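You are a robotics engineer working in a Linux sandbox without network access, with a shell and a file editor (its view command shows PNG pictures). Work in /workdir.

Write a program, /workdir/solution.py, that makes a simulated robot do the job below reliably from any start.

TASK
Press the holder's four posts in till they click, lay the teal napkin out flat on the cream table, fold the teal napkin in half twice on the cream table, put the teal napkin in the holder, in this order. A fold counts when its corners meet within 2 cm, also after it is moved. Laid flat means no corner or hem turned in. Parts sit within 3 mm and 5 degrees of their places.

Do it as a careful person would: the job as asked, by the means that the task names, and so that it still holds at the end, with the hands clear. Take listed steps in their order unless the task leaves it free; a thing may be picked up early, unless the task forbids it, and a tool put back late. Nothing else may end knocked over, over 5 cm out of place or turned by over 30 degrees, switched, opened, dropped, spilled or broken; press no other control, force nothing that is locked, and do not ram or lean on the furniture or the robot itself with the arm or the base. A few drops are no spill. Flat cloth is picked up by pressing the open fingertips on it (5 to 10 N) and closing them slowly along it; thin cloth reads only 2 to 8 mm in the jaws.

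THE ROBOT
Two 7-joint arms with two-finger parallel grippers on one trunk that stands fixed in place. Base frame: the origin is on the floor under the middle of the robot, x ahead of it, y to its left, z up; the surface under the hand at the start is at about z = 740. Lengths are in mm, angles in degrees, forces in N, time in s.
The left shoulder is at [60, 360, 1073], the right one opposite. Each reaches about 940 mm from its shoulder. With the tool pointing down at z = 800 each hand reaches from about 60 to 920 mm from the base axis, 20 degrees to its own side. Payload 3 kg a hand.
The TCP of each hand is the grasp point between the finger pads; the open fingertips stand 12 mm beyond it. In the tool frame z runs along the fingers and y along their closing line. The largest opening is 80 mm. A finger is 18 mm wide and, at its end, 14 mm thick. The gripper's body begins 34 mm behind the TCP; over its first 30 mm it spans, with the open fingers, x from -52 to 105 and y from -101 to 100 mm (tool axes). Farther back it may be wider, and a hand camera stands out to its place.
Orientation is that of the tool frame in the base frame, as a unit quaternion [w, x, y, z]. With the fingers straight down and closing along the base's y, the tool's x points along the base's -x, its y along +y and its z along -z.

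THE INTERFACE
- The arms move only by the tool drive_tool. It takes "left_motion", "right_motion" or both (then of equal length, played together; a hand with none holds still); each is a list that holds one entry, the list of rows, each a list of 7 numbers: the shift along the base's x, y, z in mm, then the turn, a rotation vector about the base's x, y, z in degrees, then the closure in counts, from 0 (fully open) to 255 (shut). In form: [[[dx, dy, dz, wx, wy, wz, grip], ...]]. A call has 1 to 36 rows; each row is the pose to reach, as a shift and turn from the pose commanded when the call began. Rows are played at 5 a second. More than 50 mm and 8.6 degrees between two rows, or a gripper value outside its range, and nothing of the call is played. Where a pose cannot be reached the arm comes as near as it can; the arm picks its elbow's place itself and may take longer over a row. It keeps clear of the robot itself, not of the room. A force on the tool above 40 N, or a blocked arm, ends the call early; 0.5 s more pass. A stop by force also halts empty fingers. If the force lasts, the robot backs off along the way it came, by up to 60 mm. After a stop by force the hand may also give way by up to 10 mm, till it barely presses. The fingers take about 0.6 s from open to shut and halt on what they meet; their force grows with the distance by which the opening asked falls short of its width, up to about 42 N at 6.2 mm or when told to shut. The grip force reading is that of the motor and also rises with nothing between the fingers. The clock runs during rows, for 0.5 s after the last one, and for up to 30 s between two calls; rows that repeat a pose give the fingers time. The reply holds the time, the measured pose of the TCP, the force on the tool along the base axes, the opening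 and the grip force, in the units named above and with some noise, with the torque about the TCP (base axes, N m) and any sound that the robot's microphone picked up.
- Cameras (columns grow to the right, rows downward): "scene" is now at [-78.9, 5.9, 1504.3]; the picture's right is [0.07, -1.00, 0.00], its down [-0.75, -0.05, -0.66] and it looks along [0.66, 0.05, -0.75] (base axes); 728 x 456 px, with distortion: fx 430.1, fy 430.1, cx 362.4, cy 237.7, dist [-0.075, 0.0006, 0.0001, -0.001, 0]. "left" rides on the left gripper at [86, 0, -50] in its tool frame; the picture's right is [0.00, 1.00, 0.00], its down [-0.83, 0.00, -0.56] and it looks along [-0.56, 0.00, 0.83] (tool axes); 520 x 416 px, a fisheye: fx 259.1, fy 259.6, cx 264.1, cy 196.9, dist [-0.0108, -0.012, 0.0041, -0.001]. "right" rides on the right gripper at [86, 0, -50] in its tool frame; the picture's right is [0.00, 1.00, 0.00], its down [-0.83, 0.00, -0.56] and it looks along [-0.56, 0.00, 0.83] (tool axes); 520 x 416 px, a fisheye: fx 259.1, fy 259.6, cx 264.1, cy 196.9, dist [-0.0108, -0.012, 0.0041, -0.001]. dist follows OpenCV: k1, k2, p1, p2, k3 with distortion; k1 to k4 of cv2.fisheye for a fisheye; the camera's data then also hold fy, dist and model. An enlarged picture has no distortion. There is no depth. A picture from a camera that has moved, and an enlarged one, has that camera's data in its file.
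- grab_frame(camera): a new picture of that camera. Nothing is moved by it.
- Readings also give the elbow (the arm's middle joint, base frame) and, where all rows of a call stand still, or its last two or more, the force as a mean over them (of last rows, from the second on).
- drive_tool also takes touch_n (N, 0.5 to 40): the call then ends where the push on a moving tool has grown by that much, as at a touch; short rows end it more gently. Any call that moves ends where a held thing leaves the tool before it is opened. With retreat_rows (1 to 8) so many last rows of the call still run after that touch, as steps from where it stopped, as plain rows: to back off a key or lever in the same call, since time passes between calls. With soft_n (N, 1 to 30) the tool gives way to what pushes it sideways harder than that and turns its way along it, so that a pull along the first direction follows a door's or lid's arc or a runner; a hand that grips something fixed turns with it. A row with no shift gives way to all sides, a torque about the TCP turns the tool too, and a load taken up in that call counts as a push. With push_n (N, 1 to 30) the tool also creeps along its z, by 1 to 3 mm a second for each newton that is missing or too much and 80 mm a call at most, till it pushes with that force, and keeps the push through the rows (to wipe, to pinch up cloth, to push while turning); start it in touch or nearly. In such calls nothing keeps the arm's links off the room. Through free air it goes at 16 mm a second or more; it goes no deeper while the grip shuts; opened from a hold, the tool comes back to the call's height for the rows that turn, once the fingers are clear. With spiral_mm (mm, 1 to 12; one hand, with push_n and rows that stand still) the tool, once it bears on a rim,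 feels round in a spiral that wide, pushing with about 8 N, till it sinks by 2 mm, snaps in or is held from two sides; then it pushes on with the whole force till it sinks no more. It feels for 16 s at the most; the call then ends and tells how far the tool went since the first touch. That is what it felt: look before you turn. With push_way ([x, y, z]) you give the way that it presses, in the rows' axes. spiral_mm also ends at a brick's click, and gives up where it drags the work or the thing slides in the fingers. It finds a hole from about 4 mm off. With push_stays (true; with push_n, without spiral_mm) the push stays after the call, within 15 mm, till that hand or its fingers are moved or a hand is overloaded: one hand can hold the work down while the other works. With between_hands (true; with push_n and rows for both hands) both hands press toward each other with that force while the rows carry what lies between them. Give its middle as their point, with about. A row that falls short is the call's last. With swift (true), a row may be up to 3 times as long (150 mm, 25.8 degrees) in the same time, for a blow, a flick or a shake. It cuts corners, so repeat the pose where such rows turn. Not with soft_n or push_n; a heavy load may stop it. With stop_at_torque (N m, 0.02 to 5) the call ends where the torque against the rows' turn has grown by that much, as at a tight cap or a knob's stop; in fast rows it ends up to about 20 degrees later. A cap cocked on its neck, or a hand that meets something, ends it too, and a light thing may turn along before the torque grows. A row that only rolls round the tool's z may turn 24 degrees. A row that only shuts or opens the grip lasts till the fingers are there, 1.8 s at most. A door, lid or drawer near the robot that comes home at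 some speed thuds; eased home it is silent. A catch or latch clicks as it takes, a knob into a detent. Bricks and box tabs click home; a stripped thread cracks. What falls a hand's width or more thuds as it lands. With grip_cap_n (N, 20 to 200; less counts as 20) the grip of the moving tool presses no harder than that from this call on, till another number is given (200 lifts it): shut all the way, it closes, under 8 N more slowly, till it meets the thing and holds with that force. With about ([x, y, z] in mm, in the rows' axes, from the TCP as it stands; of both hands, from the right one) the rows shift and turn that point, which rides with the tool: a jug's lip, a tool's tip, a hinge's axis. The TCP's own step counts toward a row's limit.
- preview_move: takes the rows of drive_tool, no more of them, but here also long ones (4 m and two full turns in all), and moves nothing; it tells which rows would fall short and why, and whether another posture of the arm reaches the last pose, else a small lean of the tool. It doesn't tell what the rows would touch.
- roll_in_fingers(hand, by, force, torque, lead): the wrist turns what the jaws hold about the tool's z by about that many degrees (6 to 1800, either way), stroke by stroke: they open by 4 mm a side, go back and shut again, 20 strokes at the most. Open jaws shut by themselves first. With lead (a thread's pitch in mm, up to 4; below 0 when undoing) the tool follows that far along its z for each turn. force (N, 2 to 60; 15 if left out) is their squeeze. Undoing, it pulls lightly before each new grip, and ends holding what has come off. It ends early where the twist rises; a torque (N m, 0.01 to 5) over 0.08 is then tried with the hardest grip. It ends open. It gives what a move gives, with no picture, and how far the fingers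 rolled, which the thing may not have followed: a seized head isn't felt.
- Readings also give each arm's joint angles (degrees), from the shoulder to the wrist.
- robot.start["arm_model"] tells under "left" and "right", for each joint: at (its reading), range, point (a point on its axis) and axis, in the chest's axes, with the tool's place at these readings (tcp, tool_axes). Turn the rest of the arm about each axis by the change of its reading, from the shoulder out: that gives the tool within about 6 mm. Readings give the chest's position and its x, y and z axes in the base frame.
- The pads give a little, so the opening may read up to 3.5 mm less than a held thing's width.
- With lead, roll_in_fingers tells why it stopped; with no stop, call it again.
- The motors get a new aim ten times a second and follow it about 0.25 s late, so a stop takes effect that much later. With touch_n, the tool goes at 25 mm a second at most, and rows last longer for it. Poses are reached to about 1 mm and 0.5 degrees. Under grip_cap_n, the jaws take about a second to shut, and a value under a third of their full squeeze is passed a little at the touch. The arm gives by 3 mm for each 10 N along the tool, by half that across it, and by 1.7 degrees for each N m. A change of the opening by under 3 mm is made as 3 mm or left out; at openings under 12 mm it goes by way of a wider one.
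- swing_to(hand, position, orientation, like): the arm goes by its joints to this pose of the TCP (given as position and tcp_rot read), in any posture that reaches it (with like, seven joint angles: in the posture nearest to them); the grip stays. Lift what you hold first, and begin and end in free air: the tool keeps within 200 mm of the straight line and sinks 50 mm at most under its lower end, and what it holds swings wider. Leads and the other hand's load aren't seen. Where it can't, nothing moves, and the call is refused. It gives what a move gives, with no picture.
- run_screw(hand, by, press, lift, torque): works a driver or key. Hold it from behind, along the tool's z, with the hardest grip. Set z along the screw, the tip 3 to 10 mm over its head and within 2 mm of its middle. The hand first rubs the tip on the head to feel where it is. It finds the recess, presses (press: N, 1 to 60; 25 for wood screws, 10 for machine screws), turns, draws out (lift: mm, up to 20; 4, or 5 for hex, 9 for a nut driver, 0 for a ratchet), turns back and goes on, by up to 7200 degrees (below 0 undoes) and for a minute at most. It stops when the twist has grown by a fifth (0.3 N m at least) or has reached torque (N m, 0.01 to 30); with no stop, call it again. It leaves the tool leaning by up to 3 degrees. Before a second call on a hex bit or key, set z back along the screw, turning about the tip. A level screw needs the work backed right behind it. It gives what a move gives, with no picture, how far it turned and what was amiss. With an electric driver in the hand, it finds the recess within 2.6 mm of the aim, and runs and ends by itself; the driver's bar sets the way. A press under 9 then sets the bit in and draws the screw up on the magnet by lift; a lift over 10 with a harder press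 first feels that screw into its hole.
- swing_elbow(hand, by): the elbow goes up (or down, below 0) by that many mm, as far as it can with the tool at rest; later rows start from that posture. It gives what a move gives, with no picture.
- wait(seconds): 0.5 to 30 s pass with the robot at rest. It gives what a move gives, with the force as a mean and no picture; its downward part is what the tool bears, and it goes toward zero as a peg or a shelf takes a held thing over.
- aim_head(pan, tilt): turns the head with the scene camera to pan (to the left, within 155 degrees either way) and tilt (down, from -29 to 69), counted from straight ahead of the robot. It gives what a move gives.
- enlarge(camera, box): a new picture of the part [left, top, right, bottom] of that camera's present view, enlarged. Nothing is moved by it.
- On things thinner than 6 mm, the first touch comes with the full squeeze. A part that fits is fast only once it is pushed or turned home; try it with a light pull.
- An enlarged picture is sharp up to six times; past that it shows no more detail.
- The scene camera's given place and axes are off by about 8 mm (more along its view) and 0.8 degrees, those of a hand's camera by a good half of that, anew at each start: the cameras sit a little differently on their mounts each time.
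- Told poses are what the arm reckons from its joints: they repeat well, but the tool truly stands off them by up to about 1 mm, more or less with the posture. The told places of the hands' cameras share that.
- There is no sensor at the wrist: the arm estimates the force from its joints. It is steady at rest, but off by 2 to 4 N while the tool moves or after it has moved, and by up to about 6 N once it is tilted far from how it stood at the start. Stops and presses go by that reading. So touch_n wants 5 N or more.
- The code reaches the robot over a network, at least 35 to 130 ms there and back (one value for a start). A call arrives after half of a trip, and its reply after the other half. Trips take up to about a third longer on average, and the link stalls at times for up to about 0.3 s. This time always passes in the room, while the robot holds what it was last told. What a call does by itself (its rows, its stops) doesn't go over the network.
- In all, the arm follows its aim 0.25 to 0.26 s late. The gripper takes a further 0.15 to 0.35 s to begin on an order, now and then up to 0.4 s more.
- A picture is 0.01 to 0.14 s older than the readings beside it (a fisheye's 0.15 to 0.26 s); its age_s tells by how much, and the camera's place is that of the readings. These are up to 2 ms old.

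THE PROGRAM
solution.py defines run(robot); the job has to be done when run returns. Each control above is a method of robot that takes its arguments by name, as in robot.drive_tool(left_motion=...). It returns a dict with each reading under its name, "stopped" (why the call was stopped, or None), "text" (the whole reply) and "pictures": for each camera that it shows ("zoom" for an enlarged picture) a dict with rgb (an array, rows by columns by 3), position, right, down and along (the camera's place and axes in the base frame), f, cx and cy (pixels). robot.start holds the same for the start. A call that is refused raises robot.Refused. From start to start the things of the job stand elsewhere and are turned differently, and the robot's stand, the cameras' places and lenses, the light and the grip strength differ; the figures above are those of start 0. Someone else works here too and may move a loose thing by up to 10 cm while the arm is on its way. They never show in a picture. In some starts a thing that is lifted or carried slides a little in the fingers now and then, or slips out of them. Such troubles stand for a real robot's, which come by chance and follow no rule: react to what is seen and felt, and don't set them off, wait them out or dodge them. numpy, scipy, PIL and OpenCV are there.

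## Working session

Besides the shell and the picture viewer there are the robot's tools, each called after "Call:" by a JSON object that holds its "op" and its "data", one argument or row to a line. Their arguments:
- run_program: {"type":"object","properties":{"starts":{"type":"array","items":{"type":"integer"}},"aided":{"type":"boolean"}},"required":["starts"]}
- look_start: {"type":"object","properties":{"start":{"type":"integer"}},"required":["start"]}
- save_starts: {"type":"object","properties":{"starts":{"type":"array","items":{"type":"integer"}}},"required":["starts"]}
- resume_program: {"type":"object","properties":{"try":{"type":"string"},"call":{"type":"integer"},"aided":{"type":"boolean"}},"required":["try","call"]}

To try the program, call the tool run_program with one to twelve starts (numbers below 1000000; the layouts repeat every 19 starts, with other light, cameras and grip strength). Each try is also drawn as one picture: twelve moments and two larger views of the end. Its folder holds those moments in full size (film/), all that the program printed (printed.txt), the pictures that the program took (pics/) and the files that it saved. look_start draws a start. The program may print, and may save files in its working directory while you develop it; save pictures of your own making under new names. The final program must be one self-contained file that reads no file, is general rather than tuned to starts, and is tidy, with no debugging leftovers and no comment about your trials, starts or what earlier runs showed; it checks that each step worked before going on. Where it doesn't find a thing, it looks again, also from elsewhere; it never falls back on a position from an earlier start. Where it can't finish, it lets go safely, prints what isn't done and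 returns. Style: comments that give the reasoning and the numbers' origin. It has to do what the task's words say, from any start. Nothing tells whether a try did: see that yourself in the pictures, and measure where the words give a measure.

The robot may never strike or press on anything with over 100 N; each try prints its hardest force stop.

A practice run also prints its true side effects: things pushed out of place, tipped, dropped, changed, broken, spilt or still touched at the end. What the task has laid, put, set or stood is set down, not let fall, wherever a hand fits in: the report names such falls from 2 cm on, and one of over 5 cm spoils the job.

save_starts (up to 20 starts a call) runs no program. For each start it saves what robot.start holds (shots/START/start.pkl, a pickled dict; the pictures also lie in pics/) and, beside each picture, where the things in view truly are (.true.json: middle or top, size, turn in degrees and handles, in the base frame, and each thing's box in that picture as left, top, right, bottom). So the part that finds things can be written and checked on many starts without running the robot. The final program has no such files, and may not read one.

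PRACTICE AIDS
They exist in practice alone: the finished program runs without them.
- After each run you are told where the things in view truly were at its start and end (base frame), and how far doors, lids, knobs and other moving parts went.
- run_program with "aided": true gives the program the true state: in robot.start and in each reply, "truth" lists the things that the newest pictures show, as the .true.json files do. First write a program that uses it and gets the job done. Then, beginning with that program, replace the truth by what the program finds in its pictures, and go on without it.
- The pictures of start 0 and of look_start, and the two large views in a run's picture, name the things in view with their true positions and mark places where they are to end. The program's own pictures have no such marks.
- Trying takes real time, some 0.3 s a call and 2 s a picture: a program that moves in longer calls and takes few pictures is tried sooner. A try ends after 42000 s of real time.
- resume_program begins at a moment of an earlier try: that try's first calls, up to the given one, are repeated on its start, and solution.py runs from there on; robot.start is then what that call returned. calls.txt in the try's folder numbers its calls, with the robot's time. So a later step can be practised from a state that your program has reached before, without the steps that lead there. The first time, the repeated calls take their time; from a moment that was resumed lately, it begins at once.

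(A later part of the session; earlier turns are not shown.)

```bash
cd /workdir/src; PYTHONPATH=/tmp python3 - <<'E'
from ed import F
F('f_cloth.py').rep('''        """Sets a laid fold's crease down and draws the rear fingers back from it."""
        self.shift(-4 * UP, speed=25)
''','''        """Draws the rear fingers back from a laid fold's crease."""
''').rep("TWO_LAYERS, FULL_JAWS = 2.1,","TWO_LAYERS, FULL_JAWS = 2.05,").save()
g=F('g_napkin.py')
g.between("DOUBLED_LAY = (","BEND =","""# It starts over the posts' tops; at a slope of 31 degrees the corners are drawn over the holder's edge, and none tucks under.
DOUBLED_LAY = ((251, 245, -40), (251, 175, -40), (221, 157, -40), (67, 53, -40), (43, 33, -29), (20, 15, -18), (0, 11, -12))
""")
g.rep("(221, 157, -40), (67","(221, 157, -40), (135, 106, -40), (67")
g.rep("(43, 33, -29), (20,","(43, 33, -29),\n               (20,")
g.rep("BEND = 8.0 ","BEND = 10.0")
g.rep("max(78.0, self.room.table[1] + 30)","np.clip(self.room.table[1] + 45, 78, 150)")
g.rep("[548.0, room.table[1] - TABLE_SIZE[1] / 2 + 197,","[578.0, room.table[1] - TABLE_SIZE[1] / 2 + 217,")
g.rep("[hold.poses(placed(own, (*place, angle)), HOLDER_Z + TIP + z, angle, lean) for *own, z, lean in LOADING]",
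      "[hold.poses(placed(CREASE_SPOT - [back, 0], (*place, angle)), HOLDER_Z + TIP + z, angle, lean)\n                for back, z, lean in DOUBLED_LAY]")
g.rep("BEND = ","CREASE_SPOT = np.array([80.0, 8.0])     # hands that stop here on the holder leave the napkin in its middle\nBEND = ")
g.rep("LOADING[0][1]","DOUBLED_LAY[0][1]")
g.rep("[620.0, self.room.lane - 5]","[636.0, self.room.lane - 5]")
g.save()
E
cd ..; python3 /tmp/flow.py 157 | cut -c1-420
```

```text
96 P251 1 H+ 2 H+ tu sc FLAT603 F1=14 (m4) 2+ 2 2+ 2 2+ sc H FLAT1228 F1=23 (m11) F2=21 L=23 t 1448
97 P226 1 2 H+ tu tu sc H tu sc FLAT727 F1=8 (m8) F2=15 L=33 1 2 H+ tu sc tu sc tu tu sc H+ sc t 1448
98 P215 1 2 2+ H FLAT540 F1=12 (m11) F2=25 L=24 1 2+ 2 2+ STROKE? sc tu sc H tu sc H tu sc t 1475
99 P247 1 2 2+ 2 2+ 2+ 2 2+ STROKE? sc H tu sc tu sc H FLAT1116 F1=15 (m9) F2=17 L=15 1 2+ 2+ t 1487
100 P256 1 2+ 2 tu sc H tu sc tu sc tu tu sc H tu sc H FLAT1126 F1=369 (m367) F1=14 (m9) F2=23 L=27 1 2 t 1485
101 P335 1 2 2+ 2 2+ 2 2+ 2 tu sc H tu sc FLAT1124 F1=20 (m9) F2=13 L=26 1 2 t 1464
102 P216 2 2+ H STROKE? tu sc FLAT554 F1=12 (m10) F2=15 L=49 1 1 1 2 2+ H sc tu NOGLIDE H+ STROKE? sc tu NOGLIDE H+ sc tu NOGLIDE H+ sc t 1452
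103 P326 1 2 2+ H H 2+ STROKE? sc H sc tu sc H FLAT1039 F1=12 (m9) F2=20 L=42 1 1 2+ 2 t 1479
104 P270 1 2 2+ H tu sc FLAT625 F1=13 (m13) F2=23 L=71 1 1 2+ H+ 2 tu sc H tu sc FLAT1350 F1=17 (m9) F2=17 t 1490
105 P245 1 2 2+ 2 2+ 2+ 2 tu tu sc H FLAT867 F1=9 (m10) F2=13 L=14 1 1 2 2+ 2 2+ ! ! H ! H ! H ! 2 ! 2+ ! H ! 2+ t 1488
106 P423 1 2 2+ 2+ 2 2+ 2 2+ H+ H+ 2+ 2+ 2 2+ 2 2+ sc H tu t 1456
107 P220 1 2 2+ sc tu sc H FLAT693 F1=12 (m13) F2=16 L=20 1 2 2+ 2 2+ sc tu sc 2+ H t 1450
```

```bash
cd /workdir; grep -n "'!'\|\"!\"" /tmp/flow.py; tail -42 runs/157_start105/log.txt | cut -c1-210; echo; grep -B12 "no glide" runs/157_start102/log.txt | tail -32 | cut -c1-250
```

```text
13:        elif 'stop:' in l and ('above' in l or 'blocked' in l or 'over 40' in l): out.append('!')
      ELBOW [286.9, 439.0, 1293.9] <[619.6 171.5 889.7] yaw -4 lean [ 0.2 -0.2]> [143.8, -38.3, -121.7, 116.0, -43.1, 50.3, 42.7]
      ELBOW [279.0, 441.1, 1301.2] <[619.9 172.  904.7] yaw -3 lean [ 0.9 -0.7]> [141.9, -36.8, -119.7, 116.6, -41.9, 50.3, 42.3]
      untwist -121.7 -119.7
  hover failed {'left': <[619.9 172.  904.7] yaw -3 lean [ 0.9 -0.7]>, 'right': <[556.5  -9.  889.8] yaw 94 lean [0.1 0.2]>}
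      ELBOW [277.0, 440.8, 1303.0] <[620.8 172.6 911.9] yaw -3 lean [ 0.9 -0.7]> [141.4, -36.5, -119.0, 116.2, -41.3, 51.0, 41.9]
      stop: stopped in row 2 (left hand): the arm was blocked; the commanded pose is now the measured one {'left': <[620.8 172.6 911.9] yaw -3 lean [ 0.9 -0.7]>, 'right': <[556.5  -9.3 899.4] yaw 94 lean [0.2 0
      ELBOW [275.0, 441.0, 1304.9] <[620.8 172.3 914.2] yaw -3 lean [ 0.9 -0.8]> [141.0, -36.1, -118.6, 116.4, -41.1, 50.9, 41.7]
      ELBOW [275.0, 441.0, 1304.9] <[620.7 172.1 914.4] yaw -3 lean [ 0.9 -0.8]> [141.0, -36.2, -118.5, 116.4, -41.1, 51.0, 41.7]
      ELBOW [275.0, 441.0, 1304.9] <[620.7 172.1 914.4] yaw -3 lean [ 0.9 -0.8]> [141.0, -36.2, -118.5, 116.4, -41.1, 51.0, 41.7]
      ELBOW [275.0, 441.0, 1304.9] <[620.7 172.1 914.4] yaw -3 lean [ 0.9 -0.8]> [141.0, -36.2, -118.5, 116.4, -41.1, 51.0, 41.7]
SEE s0 #107 [681. 111.  85.] 332 310 fill 0.746 cell [0.01, 0.47, 0.68] area 77 C 1 | open 0.61 top 776 hems 266 266 160 257 diag 308 356 z [741 741 741 755] t 1477
 move tips 1 {'left': array([794, 201]), 'right': array([791, -29])}
      ELBOW [279.9, 434.0, 1303.0] <[634.2 172.2 916.8] yaw -7 lean [ 1.  -0.7]> [143.7, -36.2, -121.1, 113.7, -39.7, 51.6, 36.9]
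      stop: stopped in row 3 (left hand): the arm was blocked (forearm on something outside); the commanded pose is now th {'left': <[634.2 172.2 916.8] yaw -7 lean [ 1.  -0.7]>, 'right': <[ 460.1 -304.9 1222.9
      ELBOW [260.9, 440.0, 1317.9] <[639.7 182.2 952.5] yaw -6 lean [ 3.8 -1.8]> [138.2, -33.0, -116.3, 114.9, -38.0, 51.1, 35.7]
      untwist -121.1 -116.3
  hover failed {'left': <[639.7 182.2 952.5] yaw -6 lean [ 3.8 -1.8]>, 'right': <[ 460.  -304.8 1222.8] yaw 5 lean [1.1 0.9]>}
      ELBOW [257.8, 440.1, 1319.8] <[639.6 182.3 957. ] yaw -6 lean [ 3.9 -1.7]> [137.7, -32.7, -115.7, 114.9, -37.7, 51.3, 35.4]
      ELBOW [257.8, 440.1, 1319.8] <[639.1 182.3 956.5] yaw -6 lean [ 3.9 -1.8]> [137.7, -32.7, -115.7, 115.0, -37.8, 51.2, 35.3]
      ELBOW [257.8, 440.1, 1319.8] <[639.1 182.3 956.5] yaw -6 lean [ 3.9 -1.8]> [137.7, -32.7, -115.7, 115.0, -37.8, 51.2, 35.3]
      ELBOW [257.8, 440.1, 1319.8] <[639.1 182.3 956.5] yaw -6 lean [ 3.9 -1.8]> [137.7, -32.7, -115.7, 115.0, -37.8, 51.2, 35.3]
SEE s0 #108 [681. 111.  85.] 332 310 fill 0.756 cell [0.02, 0.53, 0.74] area 78 C 1 | open 0.61 top 776 hems 266 266 160 257 diag 308 356 z [741 741 741 755] t 1483
 move hem -1 {'left': array([648, 247]), 'right': array([547,  -8])}
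      ELBOW [256.0, 431.0, 1325.1] <[638.8 184.2 955.7] yaw -9 lean [ 3.7 -1.2]> [139.6, -30.7, -118.1, 115.1, -35.5, 50.8, 30.7]
      stop: stopped in row 4 (left hand): the arm was blocked (forearm on something outside); the commanded pose is now th {'left': <[638.8 184.2 955.7] yaw -9 lean [ 3.7 -1.2]>, 'right': <[ 442.4 -294.7 1214.8
      ELBOW [228.0, 437.0, 1342.1] <[ 647.8  199.1 1010.2] yaw -10 lean [ 8.1 -1.6]> [130.6, -26.9, -109.7, 115.4, -34.3, 51.2, 27.9]
      untwist -118.1 -109.7
  hover failed {'left': <[ 647.8  199.1 1010.2] yaw -10 lean [ 8.1 -1.6]>, 'right': <[ 442.7 -294.3 1214.9] yaw -3 lean [-0.4 -0.2]>}
      ELBOW [227.0, 437.9, 1342.8] <[ 646.9  200.8 1012.1] yaw -10 lean [ 8.  -1.9]> [129.8, -26.8, -109.0, 115.5, -33.7, 51.3, 27.3]
      ELBOW [227.0, 437.9, 1342.8] <[ 647.1  200.9 1012.1] yaw -10 lean [ 8.  -1.9]> [129.8, -26.8, -109.1, 115.5, -33.8, 51.3, 27.3]
      ELBOW [227.0, 437.9, 1342.8] <[ 647.1  200.9 1012.1] yaw -10 lean [ 8.  -1.9]> [129.8, -26.8, -109.1, 115.5, -33.8, 51.3, 27.3]
      ELBOW [227.0, 437.9, 1342.8] <[ 647.1  200.9 1012.1] yaw -10 lean [ 8.  -1.9]> [129.8, -26.8, -109.1, 115.5, -33.8, 51.3, 27.3]
SEE s0 #109 [681. 111.  85.] 332 310 fill 0.756 cell [0.01, 0.47, 0.74] area 78 C 1 | open 0.61 top 776 hems 266 266 160 257 diag 308 356 z [741 741 741 755] t 1488
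 move tips 1 {'left': array([744, 207]), 'right': array([792, -29])}
      ELBOW [342.1, 433.0, 1220.0] <[744.3 207.8 889.9] yaw 15 lean [ 0.1 -0.2]> [152.3, -53.7, -126.5, 87.6, -46.5, 62.7, 51.2]
      ELBOW [316.0, 434.0, 1262.0] <[752.  219.3 946.5] yaw 1 lean [12.4  6.4]> [149.1, -45.3, -124.7, 94.7, -56.0, 57.3, 44.6]
      untwist -126.5 -124.7
  hover failed {'left': <[752.  219.3 946.5] yaw 1 lean [12.4  6.4]>, 'right': <[792.2 -28.3 889.8] yaw 40 lean [9.5 7.6]>}
      ELBOW [316.0, 434.0, 1262.0] <[752.  219.1 946.4] yaw 1 lean [12.4  6.4]> [149.1, -45.3, -124.6, 94.6, -56.0, 57.4, 44.7]
      ELBOW [308.1, 432.0, 1273.0] <[750.4 227.1 956.1] yaw 1 lean [12.   5.3]> [148.9, -42.5, -126.3, 95.6, -51.6, 55.7, 42.5]
      ELBOW [308.1, 432.0, 1273.0] <[750.3 226.9 956.1] yaw 1 lean [12.   5.3]> [148.8, -42.6, -126.2, 95.6, -51.7, 55.7, 42.5]
CAP

  corner right [227  -1] (array([215,  -8]), np.float64(32.5)) c2 out 11 z -46
  quarter 3 0.38
 turn 1
  no glide ([(np.float64(379.8206481933594), np.float64(168.81369018554688), np.float64(-47.70166778564453)), (616.0, 155.0, 0), (616.0, 155.0, 45)],) [False]
--
  corner left [430 326] (array([428, 332]), np.float64(51.0)) c1 out 5 z 1
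 scrape
  shift left [-1.5  1.5] 0.92
  shift right [0.  1.5] 0.94
      stop: stopped in row 28 (left hand): the force on the tool passed its limit at 48 N (the readings are from after the {'left': <[282.6 285.  756.9] yaw 0 lean [-24.1   0. ]>, 'right': <[283.   44.7 753.4] yaw 0 lean [ 0.  -0.2]>}
  glide <[282.6 285.  756.9] yaw 0 lean [-24.1   0. ]> <[283.   44.7 753.4] yaw 0 lean [ 0.  -0.2]> [2, 2] [ 1.  -0.2  0.1] [-0.7 -0.3  0.5]
      stop: stopped in row 4 (left hand): the force on the tool passed its limit at 54 N (the readings are from after the  {'left': <[418.1 285.5 755. ] yaw 0 lean [-8.3 -0. ]>, 'right': <[417.8  45.7 753.8] yaw 0 lean [ 0.2 -0.1]>}
  glide <[418.1 285.5 755. ] yaw 0 lean [-8.3 -0. ]> <[417.8  45.7 753.8] yaw 0 lean [ 0.2 -0.1]> [257, 257] [-1.  -1.  -0.7] [-1.6 -1.5 -0.7]
SEE slid #102 [383. 169. -90.] 361 312 fill 0.963 cell [0.28, 0.9, 0.91] area 109 C 2 | open 0.87 top 747 hems 334 362 321 371 diag 499 485 z [741 704 695 741] t 1284
  quarter 3 0.9
  corner right [227 346] (array([217, 355]), np.float64(31.5)) c1 out 11 z -36
 turn -1
  no glide ([(np.float64(382.83795166015625), np.float64(169.2500457763672), np.float64(45.0)), (616.0, 155.0, 0), (616.0, 155.0, -45)],) [True]
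--
  quarter 3 0.87
  corner left [427 324] (array([425, 330]), np.float64(51.5)) c1 out 5 z 1
 scrape
  shift left [-1.5  1.5] 0.92
  shift right [0.  1.5] 0.94
      stop: stopped in row 25 (left hand): the force on the tool passed its limit at 55 N (the readings are from after the {'left': <[303.6 284.  756. ] yaw 0 lean [-24.1   0. ]>, 'right': <[303.3  44.5 753.5] yaw 0 lean [0. 0.]>}
  glide <[303.6 284.  756. ] yaw 0 lean [-24.1   0. ]> <[303.3  44.5 753.5] yaw 0 lean [0. 0.]> [22, 21] [ 0.6 -0.6 -0.4] [0.4 1.  2.1]
      stop: stopped in row 5 (left hand): the force on the tool passed its limit at 48 N (the readings are from after the  {'left': <[433.6 285.3 754.8] yaw -0 lean [-7.8  0. ]>, 'right': <[433.9  45.1 753.6] yaw 0 lean [ 0.  -0.1]>}
  glide <[433.6 285.3 754.8] yaw -0 lean [-7.8  0. ]> <[433.9  45.1 753.6] yaw 0 lean [ 0.  -0.1]> [243, 243] [-0.9  0.9  1.9] [-1.3 -0.1  0.3]
SEE slid #116 [395. 168.  89.] 362 342 fill 0.957 cell [0.58, 0.9, 0.92] area 118 C 3 | open 0.97 top 750 hems 359 362 358 370 diag 523 502 z [741 739 726 741] t 1403
  quarter 3 0.63
 turn 1
  no glide ([(np.float64(395.23309326171875), np.float64(167.79721069335938), np.float64(-45.91193389892578)), (616.0, 155.0, 0), (616.0, 155.0, 45)],) [False]
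```

```bash
cd /workdir; n=$(grep -n "ELBOW" runs/157_start105/log.txt | head -1 | cut -d: -f1); sed -n "$((n-14)),$((n+14))p" runs/157_start105/log.txt | cut -c1-260; sed -n 82,150p src/c_room.py
```

```text
  taut 213 209 [-2.7  4.1] [0.8 1.1]
  hang 209 [1.8, 2.2]
  fling 2.0 [765.  87.] [1, 0]
SEE s0 #100 [590.  99.   1.] 366 294 fill 0.82 cell [0.0, 0.85, 0.9] area 88 C 3 | open 0.68 top 780 hems 340 245 304 200 diag 401 379 z [741 741 741 749] t 1399
 move tips 1 {'left': array([697, 180]), 'right': array([743,  -2])}
  shift left [-4.5  0. ] 0.74
  shift right [-1.5  1.5] 0.91
  pinch <[693.1 180.8 752. ] yaw -72 lean [ 0. -0.]> <[741.9  -1.4 752.9] yaw 6 lean [6.  0.6]> off [1.7 0.  0. ] [ 1.5  0.1 -0.1] F [ 5.8  6.2  0.  34.5] w [2.5, 2.0] t 1417.9
      swing refused
      untwist -113.3 -113.3
      stop: stopped in row 10 (right hand): the force on the tool changed by as much as was asked; the commanded pose now  {'left': <[ 600.   201.3 1104.9] yaw -87 lean [56.  -0.1]>, 'right': <[ 599.6  -27.6 1104.8] yaw -9 lean [55.9 -0.9]>}
  taut 188 221 [2.3 4.2] [3.1 3. ]
  hang 221 [2.5, 2.0]
  fling 1.9 [396.8  87. ] [2, 2]
      ELBOW [375.0, 434.1, 1113.1] <[797.3 197.5 759.1] yaw -87 lean [15.8 -0.1]> [155.2, -73.7, -128.1, 79.0, -76.6, 46.9, -38.1]
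      ELBOW [375.0, 433.3, 1116.1] <[798.7 197.2 765.9] yaw -87 lean [15.2  0.2]> [155.3, -73.3, -127.6, 78.7, -75.8, 48.2, -38.5]
      ELBOW [369.9, 441.1, 1135.8] <[796.  197.7 797.6] yaw -87 lean [15.6  0.1]> [153.3, -70.0, -125.6, 81.8, -74.9, 49.5, -38.1]
      ELBOW [354.0, 448.0, 1186.1] <[795.4 194.6 899.8] yaw -87 lean [15.6  0.1]> [149.7, -62.2, -118.4, 84.7, -69.3, 56.6, -40.6]
      stop: stopped in row 5 (left hand): the arm was blocked; the commanded pose is now the measured one {'left': <[795.4 194.6 899.8] yaw -87 lean [15.6  0.1]>, 'right': <[797.5 -23.2 902.6] yaw -9 lean [16.1 -0. ]>}
      ELBOW [349.1, 448.0, 1196.0] <[796.1 194.5 925.1] yaw -87 lean [15.6  0.1]> [148.9, -60.5, -116.7, 84.7, -67.9, 58.5, -41.4]
      stop: stopped in row 2 (left hand): the arm was blocked; the commanded pose is now the measured one {'left': <[796.1 194.5 925.1] yaw -87 lean [15.6  0.1]>, 'right': <[798.3 -25.2 924.1] yaw -9 lean [16.1 -0. ]>}
      ELBOW [348.9, 449.1, 1196.8] <[794.9 192.4 926.3] yaw -87 lean [15.6 -0.2]> [148.8, -60.5, -116.4, 84.9, -67.7, 58.5, -41.2]
      ELBOW [348.9, 449.1, 1196.8] <[794.7 192.4 926.1] yaw -87 lean [15.5 -0.1]> [148.8, -60.5, -116.4, 84.9, -67.7, 58.5, -41.2]
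      ELBOW [348.9, 449.1, 1196.8] <[794.7 192.4 926.1] yaw -87 lean [15.5 -0.1]> [148.8, -60.5, -116.4, 84.9, -67.7, 58.5, -41.2]
      ELBOW [348.9, 449.1, 1196.8] <[794.7 192.4 926.1] yaw -87 lean [15.5 -0.1]> [148.8, -60.5, -116.4, 84.9, -67.7, 58.5, -41.2]
SEE s0 #103 [681. 111.  85.] 332 310 fill 0.756 cell [0.02, 0.51, 0.73] area 78 C 1 | open 0.61 top 776 hems 266 266 160 257 diag 308 356 z [741 741 741 755] t 1453
 move hem -1 {'left': array([647, 246]), 'right': array([548,  -9])}
      ELBOW [348.0, 449.0, 1197.9] <[791.5 190.5 925.9] yaw -85 lean [15.3 -0.2]> [148.7, -60.3, -116.3, 85.4, -67.4, 58.5, -39.5]
      stop: stopped in row 2 (left hand): the arm was blocked; the commanded pose is now the measured one {'left': <[791.5 190.5 925.9] yaw -85 lean [15.3 -0.2]>, 'right': <[ 433.6 -323.1 1242.7] yaw -0 lean [-0.1  0.1]>}
        return not reply["stopped"] and dist(self.rig.pose(hand).p, goal.p) < 8

    def mind_elbow(self, hand):
        """Untwists the left arm when its elbow, some 70 mm thick, strays toward the wall."""
        if hand == "left" and self.rig.now["left_elbow"][1] > self.table[1] + TABLE_SIZE[1] / 2 - 115:
            self.untwist(0.0)

    def untwist(self, inward):
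        """Swivels the left elbow to so many degrees inward of its arm's upright plane."""
        pose, joints = self.rig.pose("left"), list(self.rig.now["left_joint angles"])
        joints[0], joints[2] = -bearing("left", pose.p) - inward, inward
        j = self.rig.now["left_joint angles"][2]  # DEV
        self.rig.swing("left", pose, joints)
        log("      untwist", j, self.rig.now["left_joint angles"][2])  # DEV

    def park(self, hands=HANDS):
        """Takes the hands out of the head's view; by the joints, which also resets the elbows."""
        away = {h: self.rig.pose(h) for h in hands if dist(self.rig.pose(h).p, PARK[h].p) > 10}
        # Such a swing may sink by 50 mm.
        low = {h: pose.at_height(TRAVEL_Z + 55) for h, pose in away.items() if pose.p[2] < TRAVEL_Z + 50}
        if low:
            self.rig.go(low)
        for hand in away:
            self.rig.swing(hand, PARK[hand], PARK_JOINTS)

    def let_go(self):
        """Lowers what the hands hold till it touches, opens the jaws and takes the hands clear."""
        holding = [hand for hand in HANDS if self.rig.opening[hand] == 0 and self.rig.width(hand) > EMPTY_JAWS]
        for hands in filter(None, [holding] + [[hand] for hand in holding]):
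            self.rig.go({hand: self.rig.pose(hand).at_height(TABLE_Z + TIP + 8) for hand in hands}, speed=40, touch_n=8)
        for hand in holding:
            self.rig.set_jaws([hand], POST_JAWS, rows=3)
        self.park()

    def settle(self, hand, goal):
        """Takes out the millimetre or two by which a long move ends off its goal."""
        for _ in range(3):
            if dist(self.rig.pose(hand).p, goal.p) > 0.5:
                self.rig.go({hand: goal}, rest=1)

    # -- looking --

    def look_from(self, aim):
        """The head's view with that pan and tilt."""
        if dist(self.rig.now["head pan, tilt"], aim) > 1:
            self.rig.note(self.rig.robot.aim_head(pan=aim[0], tilt=aim[1]))
        return self.look("scene")

    def look_closely(self, outline):
        """An enlarged view from the head of that outline on the table."""
        return self.rig.enlarge(self.look("scene"), [at(p, TABLE_Z) for p in outline])

    def look(self, camera):
        view = self.rig.look(camera)
        if camera not in self.cream:
            # Before the table is found: the part ahead of the robot that any table it works at covers.
            area = (placed(rectangle(450, 750), (675, 75, 0)) if self.table is None
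                    else placed(rectangle(*TABLE_SIZE), self.table))
            self.cream[camera] = cream_of(view, area)
        return view

    def find_things(self):
        """Table, holder and block from the head's camera, turning the head if one is missing."""
        for aim in HEAD_AIMS:
            view, cream = self.look_from(aim), self.cream["scene"]
            table = find_table(view, cream)
            holder = None if table is None else find_holder(view, cream, table)
            block = None if holder is None else find_block(view, cream, table, holder)
            if block is not None:
```

```bash
cd /workdir; for r in 97 102 104 107; do echo == $r; grep -B1 "passed its limit" runs/157_start$r/log.txt | grep -v "^--" | grep -B1 -E "limit at [4-9][0-9] N" | sed 's/the force on the tool passed its limit//; s/(the readings are from after the//' | cut -c1-200 | grep -v "^--" | head -24; done
```

```text
== 97
  shift right [1.5 1.5] 0.95
      stop: stopped in row 28 (left hand):  at 54 N  {'left': <[289.2 254.4 757.1] yaw -0 lean [-23.4   0. ]>, 'right': <[288.9  13.7 754.6] yaw -0 lean [-7.8  0. ]>}
  end right [-7.  -4.2] [(3, 0, 3)]
      stop: stopped in row 1 (left hand):  at 48 N   {'left': <[414.6 266.9 754.4] yaw 3 lean [-6.  -0.5]>, 'right': <[429.9 -31.2 753.9] yaw 2 lean [0.1 0. ]>}
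      stop: stopped in row 2 (left hand):  at 47 N   {'left': <[415.5 266.9 754.6] yaw 3 lean [-5.7 -0.6]>, 'right': <[430.5 -31.  753.9] yaw 2 lean [0.1 0. ]>}
      stop: stopped in row 2 (left hand):  at 59 N   {'left': <[416.3 265.9 754.7] yaw 3 lean [-5.5 -0.5]>, 'right': <[431.3 -30.2 753.7] yaw 2 lean [0.3 0.1]>}
      stop: stopped in row 5 (left hand):  at 49 N   {'left': <[416.9 266.1 754.5] yaw 2 lean [-5.6 -0.6]>, 'right': <[430.8 -30.1 753.7] yaw 2 lean [0.3 0.1]>}
      stop: stopped in row 5 (left hand):  at 51 N   {'left': <[417.1 266.2 754.6] yaw 2 lean [-5.6 -0.5]>, 'right': <[431.2 -29.8 753.6] yaw 2 lean [0.3 0.1]>}
  shift right [1.5 1.5] 0.94
      stop: stopped in row 28 (left hand):  at 52 N  {'left': <[288.  254.4 756.7] yaw -0 lean [-23.4   0.1]>, 'right': <[287.4  12.9 754.7] yaw -0 lean [-7.6 -0.1]>}
  shift right [1.5 1.5] 0.91
      stop: stopped in row 33 (left hand):  at 56 N  {'left': <[282.9 251.1 756.5] yaw -0 lean [-23.8   0. ]>, 'right': <[282.6  11.2 754.8] yaw 0 lean [-7.6 -0.1]>}
  glide <[282.9 251.1 756.5] yaw -0 lean [-23.8   0. ]> <[282.6  11.2 754.8] yaw 0 lean [-7.6 -0.1]> [2, 2] [ 0.8 -0.2  1.8] [ 0.  -1.8  0.6]
      stop: stopped in row 5 (left hand):  at 45 N   {'left': <[385.9 251.1 754.7] yaw -0 lean [-7.7  0. ]>, 'right': <[385.6  12.5 753.7] yaw -0 lean [-0.1 -0.1]>}
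      stop: stopped in row 4 (left hand):  at 50 N   {'left': <[386.1 250.9 754.5] yaw -0 lean [-7.7  0. ]>, 'right': <[385.7  12.5 753.8] yaw -0 lean [-0.1 -0.1]>}
      stop: stopped in row 5 (left hand):  at 57 N   {'left': <[386.4 250.8 755.4] yaw -0 lean [-7.6  0. ]>, 'right': <[385.8  12.6 753.8] yaw -0 lean [-0.1 -0.1]>}
      stop: stopped in row 8 (left hand):  at 51 N   {'left': <[451.4 250.5 755.2] yaw -0 lean [-7.7  0. ]>, 'right': <[450.4  11.8 753.8] yaw -0 lean [-0.  -0.1]>}
  glide <[281.7 251.3 756.6] yaw -0 lean [-24.2   0. ]> <[283.4  12.  754.7] yaw 0 lean [-7.8 -0.1]> [2, 2] [1.8 0.  1.9] [1.4 0.1 3.5]
      stop: stopped in row 1 (left hand):  at 46 N   {'left': <[408.2 251.1 755. ] yaw -0 lean [-7.8  0.1]>, 'right': <[407.6  10.4 753.8] yaw 0 lean [0.3 0. ]>}
      stop: stopped in row 1 (left hand):  at 51 N   {'left': <[408.2 251.3 754.8] yaw -0 lean [-7.8  0. ]>, 'right': <[407.9  10.4 753.7] yaw 0 lean [0.3 0. ]>}
  shift right [1.5 1.5] 0.92
      stop: stopped in row 29 (left hand):  at 58 N  {'left': <[282.3 251.5 756.7] yaw -0 lean [-23.8   0.2]>, 'right': <[282.2  11.3 754.7] yaw -0 lean [-7.9 -0.1]>}
  glide <[282.3 251.5 756.7] yaw -0 lean [-23.8   0.2]> <[282.2  11.3 754.7] yaw -0 lean [-7.9 -0.1]> [2, 2] [-1.  -1.1  0.8] [ 1.4 -1.9 -0.1]
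      stop: stopped in row 4 (left hand):  at 53 N   {'left': <[431.7 251.6 755.2] yaw -0 lean [-8.1 -0.1]>, 'right': <[431.5  10.8 753.6] yaw 0 lean [-0.2 -0.1]>}
== 102
  shift right [-1.5  1.5] 0.9
      stop: stopped in row 24 (left hand):  at 51 N  {'left': <[315.8 283.9 756.3] yaw -0 lean [-23.7   0. ]>, 'right': <[315.5  44.6 753.8] yaw 0 lean [ 0.  -0.1]>}
  glide <[315.8 283.9 756.3] yaw -0 lean [-23.7   0. ]> <[315.5  44.6 753.8] yaw 0 lean [ 0.  -0.1]> [34, 34] [-0.6 -0.7 -0.9] [-1.5  0.4  0.6]
      stop: stopped in row 3 (left hand):  at 66 N   {'left': <[396.  285.1 755.2] yaw -0 lean [-8.1  0.1]>, 'right': <[394.8  44.9 753.7] yaw 0 lean [-0.1 -0.2]>}
  shift right [0.  1.5] 0.94
      stop: stopped in row 28 (left hand):  at 48 N  {'left': <[282.6 285.  756.9] yaw 0 lean [-24.1   0. ]>, 'right': <[283.   44.7 753.4] yaw 0 lean [ 0.  -0.2]>}
  glide <[282.6 285.  756.9] yaw 0 lean [-24.1   0. ]> <[283.   44.7 753.4] yaw 0 lean [ 0.  -0.2]> [2, 2] [ 1.  -0.2  0.1] [-0.7 -0.3  0.5]
      stop: stopped in row 4 (left hand):  at 54 N   {'left': <[418.1 285.5 755. ] yaw 0 lean [-8.3 -0. ]>, 'right': <[417.8  45.7 753.8] yaw 0 lean [ 0.2 -0.1]>}
  shift right [0.  1.5] 0.94
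      stop: stopped in row 25 (left hand):  at 55 N  {'left': <[303.6 284.  756. ] yaw 0 lean [-24.1   0. ]>, 'right': <[303.3  44.5 753.5] yaw 0 lean [0. 0.]>}
  glide <[303.6 284.  756. ] yaw 0 lean [-24.1   0. ]> <[303.3  44.5 753.5] yaw 0 lean [0. 0.]> [22, 21] [ 0.6 -0.6 -0.4] [0.4 1.  2.1]
      stop: stopped in row 5 (left hand):  at 48 N   {'left': <[433.6 285.3 754.8] yaw -0 lean [-7.8  0. ]>, 'right': <[433.9  45.1 753.6] yaw 0 lean [ 0.  -0.1]>}
  shift right [0.  1.5] 0.94
      stop: stopped in row 27 (left hand):  at 62 N  {'left': <[291.2 285.  756.1] yaw -0 lean [-23.8   0. ]>, 'right': <[290.5  44.2 753.7] yaw -0 lean [ 0.1 -0.1]>}
  glide <[291.2 285.  756.1] yaw -0 lean [-23.8   0. ]> <[290.5  44.2 753.7] yaw -0 lean [ 0.1 -0.1]> [9, 9] [ 0.4 -0.3 -0.5] [-1.2  1.3  0.4]
      stop: stopped in row 5 (left hand):  at 42 N   {'left': <[402.3 285.4 754.7] yaw -0 lean [-8.3  0. ]>, 'right': <[402.4  45.3 753.6] yaw 0 lean [ 0.1 -0.1]>}
== 104
  end right [-7.8 -0.9] [(0, -1, -1)]
      stop: stopped in row 5 (left hand):  at 49 N   {'left': <[406.6 245.1 755.4] yaw 4 lean [-15.  -1.]>, 'right': <[425.1 -61.5 753.7] yaw 3 lean [-0.1 -0. ]>}
== 107
  end right [-8.3 -6.9] [(1, -4, 4)]
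      stop: stopped in row 4 (left hand):  at 53 N   {'left': <[397.5 303.9 756.9] yaw 2 lean [-14.7  -0.7]>, 'right': <[405.2   1.  754.1] yaw 2 lean [-0.5 -0.4]>}
```

```bash
cd /workdir; cat > /tmp/sp.py <<'E'
import sys; sys.path.insert(0,'/tmp')
from off import m
import glob,re,numpy as np,collections
P=re.compile(r'<\[([^\]]*)\] yaw (\S+) lean \[([^\]]*)\]>')
def poses(l): return [m.Pose(np.array(a.split(),float),float(b),np.array(c.split(),float)) for a,b,c in P.findall(l)]
rows=[]
for r in sorted(glob.glob('runs/1[2-5][0-9]_*')):
    try: L=open(r+'/log.txt').read().splitlines()
    except: continue
    sp={'left':0,'right':0}
    for l in L:
        k=re.search(r'\((left|right) hand\): the force on the tool passed its limit at (\d+)',l)
        if k: sp[k[1]]=max(sp[k[1]],int(k[2]))
        elif l.startswith('  pinch') or l.startswith('  glide'):
            p=poses(l)
            if len(p)==2:
                for h,q in zip(m.HANDS,p): rows.append((l.split()[0],h,m.wrist_bend(h,q),np.linalg.norm((m.wrist_of(h,q)-m.SHOULDER[h])[:2]),q.tilt,sp[h],r))
            sp={'left':0,'right':0}
        elif l.startswith('SEE'): sp={'left':0,'right':0}
for kind in ('pinch','glide'):
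  for h in m.HANDS:
    c=collections.defaultdict(lambda:[0,0])
    for k,hh,b,rad,t,s,r in rows:
        if k==kind and hh==h: e=c[min(60,int(b//5*5))]; e[0]+=s>0; e[1]+=1
    print(kind,h,sorted(c.items()))
print(collections.Counter(r for *_,s,r in rows if s)); print(sorted(s for *_,s,r in rows if s))
E
python3 /tmp/sp.py; grep -E "untwist -([5-9][0-9]|1[0-9][0-9])" runs/1[0-5]*/log.txt | cut -c1-80; grep -c "swing refused" runs/1[2-5]*/log.txt | grep -v ":0"; sed -n 352,382p src/a_core.py
```

```text
pinch left [(10, [0, 5]), (15, [0, 28]), (20, [2, 87]), (25, [0, 175]), (30, [4, 67]), (35, [7, 41]), (40, [0, 24]), (45, [0, 30]), (50, [0, 38]), (55, [0, 31]), (60, [0, 17])]
pinch right [(20, [0, 34]), (25, [0, 85]), (30, [0, 45]), (35, [0, 44]), (40, [0, 37]), (45, [0, 58]), (50, [0, 82]), (55, [0, 85]), (60, [0, 73])]
glide left [(20, [1, 38]), (25, [10, 74]), (30, [1, 37]), (35, [11, 22]), (40, [0, 36]), (45, [0, 34]), (50, [2, 36]), (55, [1, 17])]
glide right [(20, [0, 63]), (25, [0, 37]), (30, [0, 21]), (35, [0, 13]), (40, [0, 13]), (45, [0, 11]), (50, [0, 56]), (55, [0, 55]), (60, [0, 25])]
Counter({'runs/157_start97': 8, 'runs/157_start102': 7, 'runs/121_start64': 4, 'runs/153_start92': 3, 'runs/121_start63': 2, 'runs/151_start73': 2, 'runs/151_start78': 2, 'runs/153_start91': 2, 'runs/121_start60': 1, 'runs/121_start61': 1, 'runs/121_start69': 1, 'runs/121_start71': 1, 'runs/151_start76': 1, 'runs/151_start79': 1, 'runs/153_start90': 1, 'runs/157_start104': 1, 'runs/157_start107': 1})
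[41, 44, 47, 48, 48, 48, 48, 48, 48, 49, 49, 50, 50, 50, 51, 51, 52, 52, 52, 53, 53, 53, 53, 53, 54, 54, 54, 55, 56, 57, 58, 59, 59, 62, 62, 64, 65, 66, 67]
runs/157_start105/log.txt:      untwist -113.3 -113.3
runs/157_start105/log.txt:      untwist -116.3 -116.2
runs/157_start105/log.txt:      untwist -114.4 -114.1
runs/157_start105/log.txt:      untwist -113.8 -113.6
runs/157_start105/log.txt:      untwist -121.7 -119.7
runs/157_start105/log.txt:      untwist -121.1 -116.3
runs/157_start105/log.txt:      untwist -118.1 -109.7
runs/157_start105/log.txt:      untwist -126.5 -124.7
runs/157_start105/log.txt:1
    def swing(self, hand, pose, joints):
        """Goes to a pose by the joints, to the posture nearest to those angles; by rows if that is refused."""
        x, y, z, w = map(float, Rotation.from_matrix(pose.rot).as_quat())
        try:
            self.note(self.robot.swing_to(hand=hand, position=pose.p.tolist(), orientation=[w, x, y, z],
                                          like=[float(angle) for angle in joints]))
        except self.robot.Refused:
            log("      swing refused")  # DEV
            self.go({hand: pose})

    def wait(self, seconds):
        return self.note(self.robot.wait(seconds=seconds))

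    def look(self, camera):
        picture = self.note(self.robot.grab_frame(camera=camera))["pictures"][camera]
        return View(picture, self.mount[camera])

    def enlarge(self, view, points):
        """The part of the head's present view that holds these points, enlarged."""
        pixels = view.project(points)
        box = np.r_[np.maximum(pixels.min(0), 0), np.minimum(pixels.max(0), view.size - 1)]
        reply = self.note(self.robot.enlarge(camera="scene", box=[int(v) for v in box]))
        return View(reply["pictures"]["zoom"], self.mount["scene"])
# DEV<


def devtruth(rig, name):
    t = rig.now.get("truth") or []
    t = t["things"] if isinstance(t, dict) else t
    return [(x.get("centre"), x.get("tilt"), x.get("yaw")) if "own_corners" not in x else (np.array(x["own_corners"]).astype(int).tolist(), x["lies_open"], x["top_z"]) for x in t if x["name"] == name]
# DEV>
```

```bash
cd /workdir; cat >> /tmp/sp.py <<'E'
print()
c=collections.defaultdict(lambda:[0,0])
for k,hh,b,rad,t,s,r in rows:
    if hh=='left': e=c[int(rad//20*20),k]; e[0]+=s>0; e[1]+=1
print(sorted(c.items())[:24])
print(sorted((round(rad),round(t),round(b),k[0],s) for k,hh,b,rad,t,s,r in rows if s))
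print(min(rad for k,hh,b,rad,t,s,r in rows if hh=='right'))
E
python3 /tmp/sp.py | tail -3; sed -n '/^def wrist_of/,/^def bearing/p' src/a_core.py; sed -n '/^def reaches/,/^def /p' src/a_core.py | head -5; sed -n '/^def tilted/,/^def /p' src/a_core.py; grep -n "UPPER\|WRIST_" src/a_core.py | head -4; grep -n "def can_follow" -A22 src/a_core.py
```

```text
[((220, 'glide'), [5, 15]), ((240, 'glide'), [6, 15]), ((260, 'glide'), [2, 29]), ((280, 'glide'), [1, 32]), ((280, 'pinch'), [3, 4]), ((300, 'glide'), [2, 9]), ((300, 'pinch'), [3, 62]), ((320, 'glide'), [6, 9]), ((320, 'pinch'), [6, 57]), ((340, 'glide'), [1, 3]), ((340, 'pinch'), [1, 54]), ((360, 'glide'), [0, 6]), ((360, 'pinch'), [0, 28]), ((380, 'glide'), [0, 5]), ((380, 'pinch'), [0, 29]), ((400, 'glide'), [0, 19]), ((400, 'pinch'), [0, 28]), ((420, 'glide'), [0, 23]), ((420, 'pinch'), [0, 38]), ((440, 'glide'), [0, 6]), ((440, 'pinch'), [0, 31]), ((460, 'pinch'), [0, 43]), ((480, 'pinch'), [0, 18]), ((500, 'pinch'), [0, 7])]
[(229, -16, 27, 'g', 65), (233, -24, 36, 'g', 49), (234, -16, 27, 'g', 67), (235, -24, 37, 'g', 44), (236, -24, 37, 'g', 48), (243, -24, 37, 'g', 62), (244, -24, 37, 'g', 56), (244, -24, 37, 'g', 58), (247, -23, 37, 'g', 52), (248, -23, 37, 'g', 54), (256, -24, 39, 'g', 55), (266, -16, 31, 'g', 53), (267, -24, 39, 'g', 51), (286, -8, 24, 'g', 66), (294, -15, 32, 'p', 64), (296, -15, 32, 'p', 59), (299, -6, 23, 'p', 59), (300, -6, 23, 'p', 62), (306, -15, 33, 'p', 52), (308, -15, 34, 'p', 53), (308, -8, 27, 'g', 54), (310, -8, 27, 'g', 47), (321, -15, 36, 'p', 53), (321, -8, 28, 'g', 48), (327, -15, 36, 'p', 50), (327, -8, 28, 'g', 50), (328, -8, 29, 'g', 53), (329, -15, 36, 'p', 49), (330, -15, 36, 'p', 52), (330, -15, 36, 'p', 54), (333, -8, 29, 'g', 50), (334, -16, 38, 'g', 48), (337, -8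, 29, 'g', 48), (338, -15, 37, 'p', 41), (343, -15, 38, 'p', 48), (346, -8, 30, 'g', 57), (569, -8, 55, 'g', 53), (571, -8, 55, 'g', 51), (583, -8, 57, 'g', 48)]
322.4289619906517
def wrist_of(hand, pose):
    z = pose.rot[:, 2]
    flange = pose.p - WRIST_BACK * z
    # The wrist's middle lies beside the tool's axis, toward the forearm, which comes from above.
    back = SHOULDER[hand] + 150.0 * UP - flange
    return flange + WRIST_OFF * unit(back - (back @ z) * z)


def elbow_of(hand, wrist):
    """The elbow stands in the arm's upright plane; a hand drawn in sends it back and outward."""
    arm = wrist - SHOULDER[hand]
    length = np.linalg.norm(arm)
    rise = math.asin(arm[2] / length) + math.acos((UPPER_ARM ** 2 + length ** 2 - FOREARM ** 2) / (2 * UPPER_ARM * length))
    return SHOULDER[hand] + UPPER_ARM * at(math.cos(rise) * unit(arm[:2]), math.sin(rise))


def reaches(hand, pose, spare=0.0):
    """Whether the arm gets there with its last joint in range and its elbow off the wall on the left."""
    wrist, (low, high) = wrist_of(hand, pose), ROLL_RANGE[hand]
    if not (ARM_MIN + spare <= dist(wrist, SHOULDER[hand]) <= ARM_MAX - spare and low <= pose.yaw - bearing(hand, pose.p) <= high):
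        return False
    # With the hand high and drawn in, the arm also swivels its elbow outward, by up to 50 mm.
    return hand == "right" or (elbow_of(hand, wrist)[1] < max(ELBOW_MAX_Y, wrist[1])
                               and dist(pose.p[:2], SHOULDER[hand][:2]) > np.interp(pose.p[2], (880, 900, 1000), (0, 300, 360)))


def wrist_bend(hand, pose):
    """The angle between forearm and fingers at a pose within reach."""
    wrist = wrist_of(hand, pose)
    return math.degrees(math.acos(unit(wrist - elbow_of(hand, wrist)) @ pose.rot[:, 2]))


# ---- Cameras ----

class View:
    """A picture with its camera's place, corrected by a mount error (turn, shift in its axes)."""

    def __init__(self, picture, error=np.zeros(6)):
        self.picture, self.rgb = picture, picture["rgb"]
        told = np.array([picture["right"], picture["down"], picture["along"]], float).T
        told = Rotation.from_matrix(told).as_matrix()
        self.axes = told @ Rotation.from_rotvec(error[:3], degrees=True).as_matrix()
        self.eye = np.asarray(picture["position"], float) + told @ error[3:]
        self.focal = np.array([picture["f"], picture.get("fy", picture["f"])])
        self.middle = np.array([picture["cx"], picture["cy"]])
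        self.size = np.array(self.rgb.shape[1::-1])

    def project(self, points):
        """The pixels of points (any shape ending in 3)."""
        c = (np.asarray(points, float) - self.eye) @ self.axes
        k, model = self.picture.get("dist"), self.picture.get("model")
        if model == "fisheye":
            r = np.maximum(np.hypot(c[..., 0], c[..., 1]), 1e-9)
            t = np.arctan2(r, c[..., 2])
            bent = t * (1 + k[0] * t ** 2 + k[1] * t ** 4 + k[2] * t ** 6 + k[3] * t ** 8)
            xy = c[..., :2] * (np.where(t < 1.5, bent, 9.0) / r)[..., None]
        else:
            xy = c[..., :2] / np.maximum(c[..., 2:], 1.0)
            if model == "radial":
                x, y = np.clip(xy[..., 0], -1.5, 1.5), np.clip(xy[..., 1], -1.5, 1.5)
                r2 = x * x + y * y
                gain = 1 + k[0] * r2 + k[1] * r2 ** 2 + k[4] * r2 ** 3
                xy = np.stack([x * gain + 2 * k[2] * x * y + k[3] * (r2 + 2 * x * x),
                               y * gain + k[2] * (r2 + 2 * y * y) + 2 * k[3] * x * y], -1)
        return xy * self.focal + self.middle

    def rays(self, pixels):
        """Unit directions in the base frame through pixels (n by 2)."""
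        xy = (np.asarray(pixels, float).reshape(-1, 1, 2) - self.middle) / self.focal
        k, model = self.picture.get("dist"), self.picture.get("model")
        if model == "fisheye":
            xy = cv2.fisheye.undistortPoints(xy, np.eye(3), np.asarray(k, float))
        elif model == "radial":
            xy = cv2.undistortPoints(xy, np.eye(3), np.asarray(k, float))
        d = np.c_[xy.reshape(-1, 2), np.ones(len(xy))] @ self.axes.T
        return d / np.linalg.norm(d, axis=1, keepdims=True)

    def on_level(self, pixels, z):
        """Where the rays through pixels meet the level plane at height z (n by 2)."""
        d = self.rays(pixels)
        return (self.eye + d * ((z - self.eye[2]) / np.minimum(d[:, 2], -1e-3))[:, None])[:, :2]

    def sample(self, points, image=None):
        """The picture's values at points (rows by columns by 3); 0 outside the picture."""
        uv = self.project(points).astype(np.float32)
        return cv2.remap(self.rgb if image is None else image, uv[..., 0], uv[..., 1], cv2.INTER_LINEAR)


class Chart:
    """A level map seen from above, with x up and y to the left, `step` mm to a cell."""

    def __init__(self, centre, half, step):
        self.step = step
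        self.origin = np.asarray(centre[:2], float) + half
        self.shape = tuple(np.round(np.ones(2) * 2 * half / step).astype(int) + 1)

    def places(self, cells):
        return self.origin - np.asarray(cells, float)[..., ::-1] * self.step

    def cells(self, places):
        """(column, row) of places."""
        return ((self.origin - np.asarray(places, float)[..., :2]) / self.step)[..., ::-1]

    def grid(self, z):
        rows, cols = np.indices(self.shape)
        return np.dstack([self.places(np.dstack([cols, rows])), np.full(self.shape, float(z))])

    def mask(self, polygon):
        out = np.zeros(self.shape, np.uint8)
        cv2.fillPoly(out, [np.round(self.cells(polygon) * 16).astype(np.int32)], 1, shift=4)
        return out > 0


# ---- The robot's calls ----

class Rig:
    """Keeps the latest readings and turns poses into rows."""

    def __init__(self, robot):
        self.robot = robot
        self.now = dict(robot.start)
        self.opening = {h: self.width(h) if self.width(h) > 16 else 0.0 for h in HANDS}
        self.mount = {c: np.zeros(6) for c in ("scene",) + HANDS}
        self.clicks = 0

    def note(self, reply):
        self.now.update(reply)
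        self.clicks += "snap" in str(reply.get("heard"))
        if reply.get("heard"): log("      heard", reply["heard"], self.now["time_s"])  # DEV
        if self.now["left_elbow"][1] > 410: log("      ELBOW", self.now["left_elbow"], self.pose("left"), self.now["left_joint angles"])  # DEV
        if self.now["time_s"] > CAP: raise SystemError("cap")  # DEV
        return reply

    def width(self, hand):
        return self.now[hand + "_width"]

    def force(self, hand):
        return np.array(self.now[hand + "_wrist_force"], float)

    def rot(self, hand):
        w, x, y, z = self.now[hand + "_tcp_rot"]
        return Rotation.from_quat([x, y, z, w]).as_matrix()

    def pose(self, hand):
        rot, p = self.rot(hand), self.now[hand + "_position"]
        z = rot[:, 2]
        lean = unit(z[:2]) * math.degrees(math.acos(np.clip(-z[2], -1, 1)))
        yaw = angle_of((Pose(p, 0.0, lean).rot @ DOWN).T @ -rot[:, 0])
        middle = bearing(hand, p) + np.mean(ROLL_RANGE[hand])
        return Pose(p, middle + wrap(yaw - middle), lean)

    @staticmethod
    def rows(start, steps):
        """The rows for [(pose, opening), ...] from a start; their turns run on past half a turn."""
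        rows, last = [], np.zeros(3)
        for pose, opening in steps:
            turn = Rotation.from_matrix(pose.rot @ start.rot.T).as_rotvec(degrees=True)
            last = min(turn, turn - 360 * unit(turn), key=lambda option: dist(option, last))
            rows.append([*map(float, pose.p - start.p), *map(float, last),
                         int(np.clip(round(255 * (1 - opening / FULL_OPEN)), 0, 255))])
        return rows

    def can_follow(self, way):
        """Whether the robot's own preview finds a list of {hand: pose} within reach and clear of itself."""
        motions = {hand + "_motion": [self.rows(self.pose(hand), [(poses[hand], 0) for poses in way])]
                   for hand in way[0]}
        try:
            text = self.robot.preview_move(**motions)["text"]
        except self.robot.Refused:
            log("      preview refused")  # DEV
            return False
        if "fall short" in text: log("      preview", text.replace("\n", " | ")[:200])  # DEV
        return "fall short" not in text

    def play(self, steps, **options):
        """Plays {hand: [(pose, opening), ...]}; a stop ends it."""
        starts = {hand: self.pose(hand) for hand in steps}
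        for first in range(0, len(next(iter(steps.values()))), MAX_ROWS):
            motions = {}
            for hand in steps:
                part = steps[hand][first:first + MAX_ROWS]
                motions[hand + "_motion"] = [self.rows(starts[hand], part)]
                starts[hand], self.opening[hand] = part[-1]
            reply = self.note(self.robot.drive_tool(**motions, **options))
            if reply["stopped"]:
                log("      stop:", reply["stopped"][:110], {h: self.pose(h) for h in steps})  # DEV
                break
        return reply

    def follow(self, ways, speed=200.0, opening=None, rest=0, **options):
        """Takes the hands through {hand: [poses]} together, starting and ending gently."""
        ways = {h: [self.pose(h)] + list(w) for h, w in ways.items()}
        legs = len(next(iter(ways.values()))) - 1
        # Each leg's length in rows: five rows a second, at most 45 mm and 7.5 degrees a row.
        spans = [max(max(dist(w[i].p, w[i + 1].p) / min(speed / 5, 45.0),
                         math.hypot(w[i + 1].yaw - w[i].yaw, dist(w[i].lean, w[i + 1].lean)) / 7.0, 1e-3)
                     for w in ways.values()) for i in range(legs)]
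        marks = np.r_[0.0, np.cumsum(spans)]
        count = math.ceil(marks[-1]) + (1 if marks[-1] > 1.5 else 0)
        steps = np.ones(count)
        steps[[0, -1]] = 0.5
        times = np.interp(np.cumsum(steps) / steps.sum() * marks[-1], marks, np.arange(legs + 1))
        rows = {}
        for hand, way in ways.items():
            gap = self.opening[hand] if opening is None else opening
            poses = [way[min(int(t), legs - 1)].blend(way[min(int(t), legs - 1) + 1], t - min(int(t), legs - 1))
                     for t in times]
            rows[hand] = [(pose, gap) for pose in poses + poses[-1:] * rest]
        return self.play(rows, **options)

    def go(self, goals, **options):
        return self.follow({h: [pose] for h, pose in goals.items()}, **options)

    def set_jaws(self, hands, opening, rows=1, rest=2, **options):
        """Takes the jaws to that opening in so many rows, with the hands at rest."""
        return self.play({h: [(self.pose(h), w) for w in [*np.linspace(self.opening[h], opening, rows + 1)[1:]] + [opening] * rest]
                          for h in hands}, **options)

    def swing(self, hand, pose, joints):
        """Goes to a pose by the joints, to the posture nearest to those angles; by rows if that is refused."""
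        x, y, z, w = map(float, Rotation.from_matrix(pose.rot).as_quat())
        try:
            self.note(self.robot.swing_to(hand=hand, position=pose.p.tolist(), orientation=[w, x, y, z],
                                          like=[float(angle) for angle in joints]))
        except self.robot.Refused:
            log("      swing refused")  # DEV
            self.go({hand: pose})

    def wait(self, seconds):
        return self.note(self.robot.wait(seconds=seconds))

    def look(self, camera):
        picture = self.note(self.robot.grab_frame(camera=camera))["pictures"][camera]
        return View(picture, self.mount[camera])

    def enlarge(self, view, points):
        """The part of the head's present view that holds these points, enlarged."""
        pixels = view.project(points)
        box = np.r_[np.maximum(pixels.min(0), 0), np.minimum(pixels.max(0), view.size - 1)]
        reply = self.note(self.robot.enlarge(camera="scene", box=[int(v) for v in box]))
        return View(reply["pictures"]["zoom"], self.mount["scene"])
# DEV<


def devtruth(rig, name):
    t = rig.now.get("truth") or []
    t = t["things"] if isinstance(t, dict) else t
    return [(x.get("centre"), x.get("tilt"), x.get("yaw")) if "own_corners" not in x else (np.array(x["own_corners"]).astype(int).tolist(), x["lies_open"], x["top_z"]) for x in t if x["name"] == name]
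# DEV>
def reaches(hand, pose, spare=0.0):
    """Whether the arm gets there with its last joint in range and its elbow off the wall on the left."""
    wrist, (low, high) = wrist_of(hand, pose), ROLL_RANGE[hand]
    if not (ARM_MIN + spare <= dist(wrist, SHOULDER[hand]) <= ARM_MAX - spare and low <= pose.yaw - bearing(hand, pose.p) <= high):
        return False
def tilted(p, yaw, tilt):
    """A pose tilted about the jaws' closing line, so both fingertips stay level; above 0 the camera dips."""
    return Pose(p, yaw, tilt * heading(yaw))


def dip(tilt):
26:WRIST_BACK, WRIST_OFF = 207.0, 88.0  # the wrist's middle from the TCP (arm model)
27:UPPER_ARM, FOREARM = 327.0, 393.0   # (arm model)
136:    flange = pose.p - WRIST_BACK * z
139:    return flange + WRIST_OFF * unit(back - (back @ z) * z)
296:    def can_follow(self, way):
297-        """Whether the robot's own preview finds a list of {hand: pose} within reach and clear of itself."""
298-        motions = {hand + "_motion": [self.rows(self.pose(hand), [(poses[hand], 0) for poses in way])]
299-                   for hand in way[0]}
300-        try:
301-            text = self.robot.preview_move(**motions)["text"]
302-        except self.robot.Refused:
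303-            log("      preview refused")  # DEV
304-            return False
305-        if "fall short" in text: log("      preview", text.replace("\n", " | ")[:200])  # DEV
306-        return "fall short" not in text
307-
308-    def play(self, steps, **options):
309-        """Plays {hand: [(pose, opening), ...]}; a stop ends it."""
310-        starts = {hand: self.pose(hand) for hand in steps}
311-        for first in range(0, len(next(iter(steps.values()))), MAX_ROWS):
312-            motions = {}
313-            for hand in steps:
314-                part = steps[hand][first:first + MAX_ROWS]
315-                motions[hand + "_motion"] = [self.rows(starts[hand], part)]
316-                starts[hand], self.opening[hand] = part[-1]
317-            reply = self.note(self.robot.drive_tool(**motions, **options))
318-            if reply["stopped"]:
```

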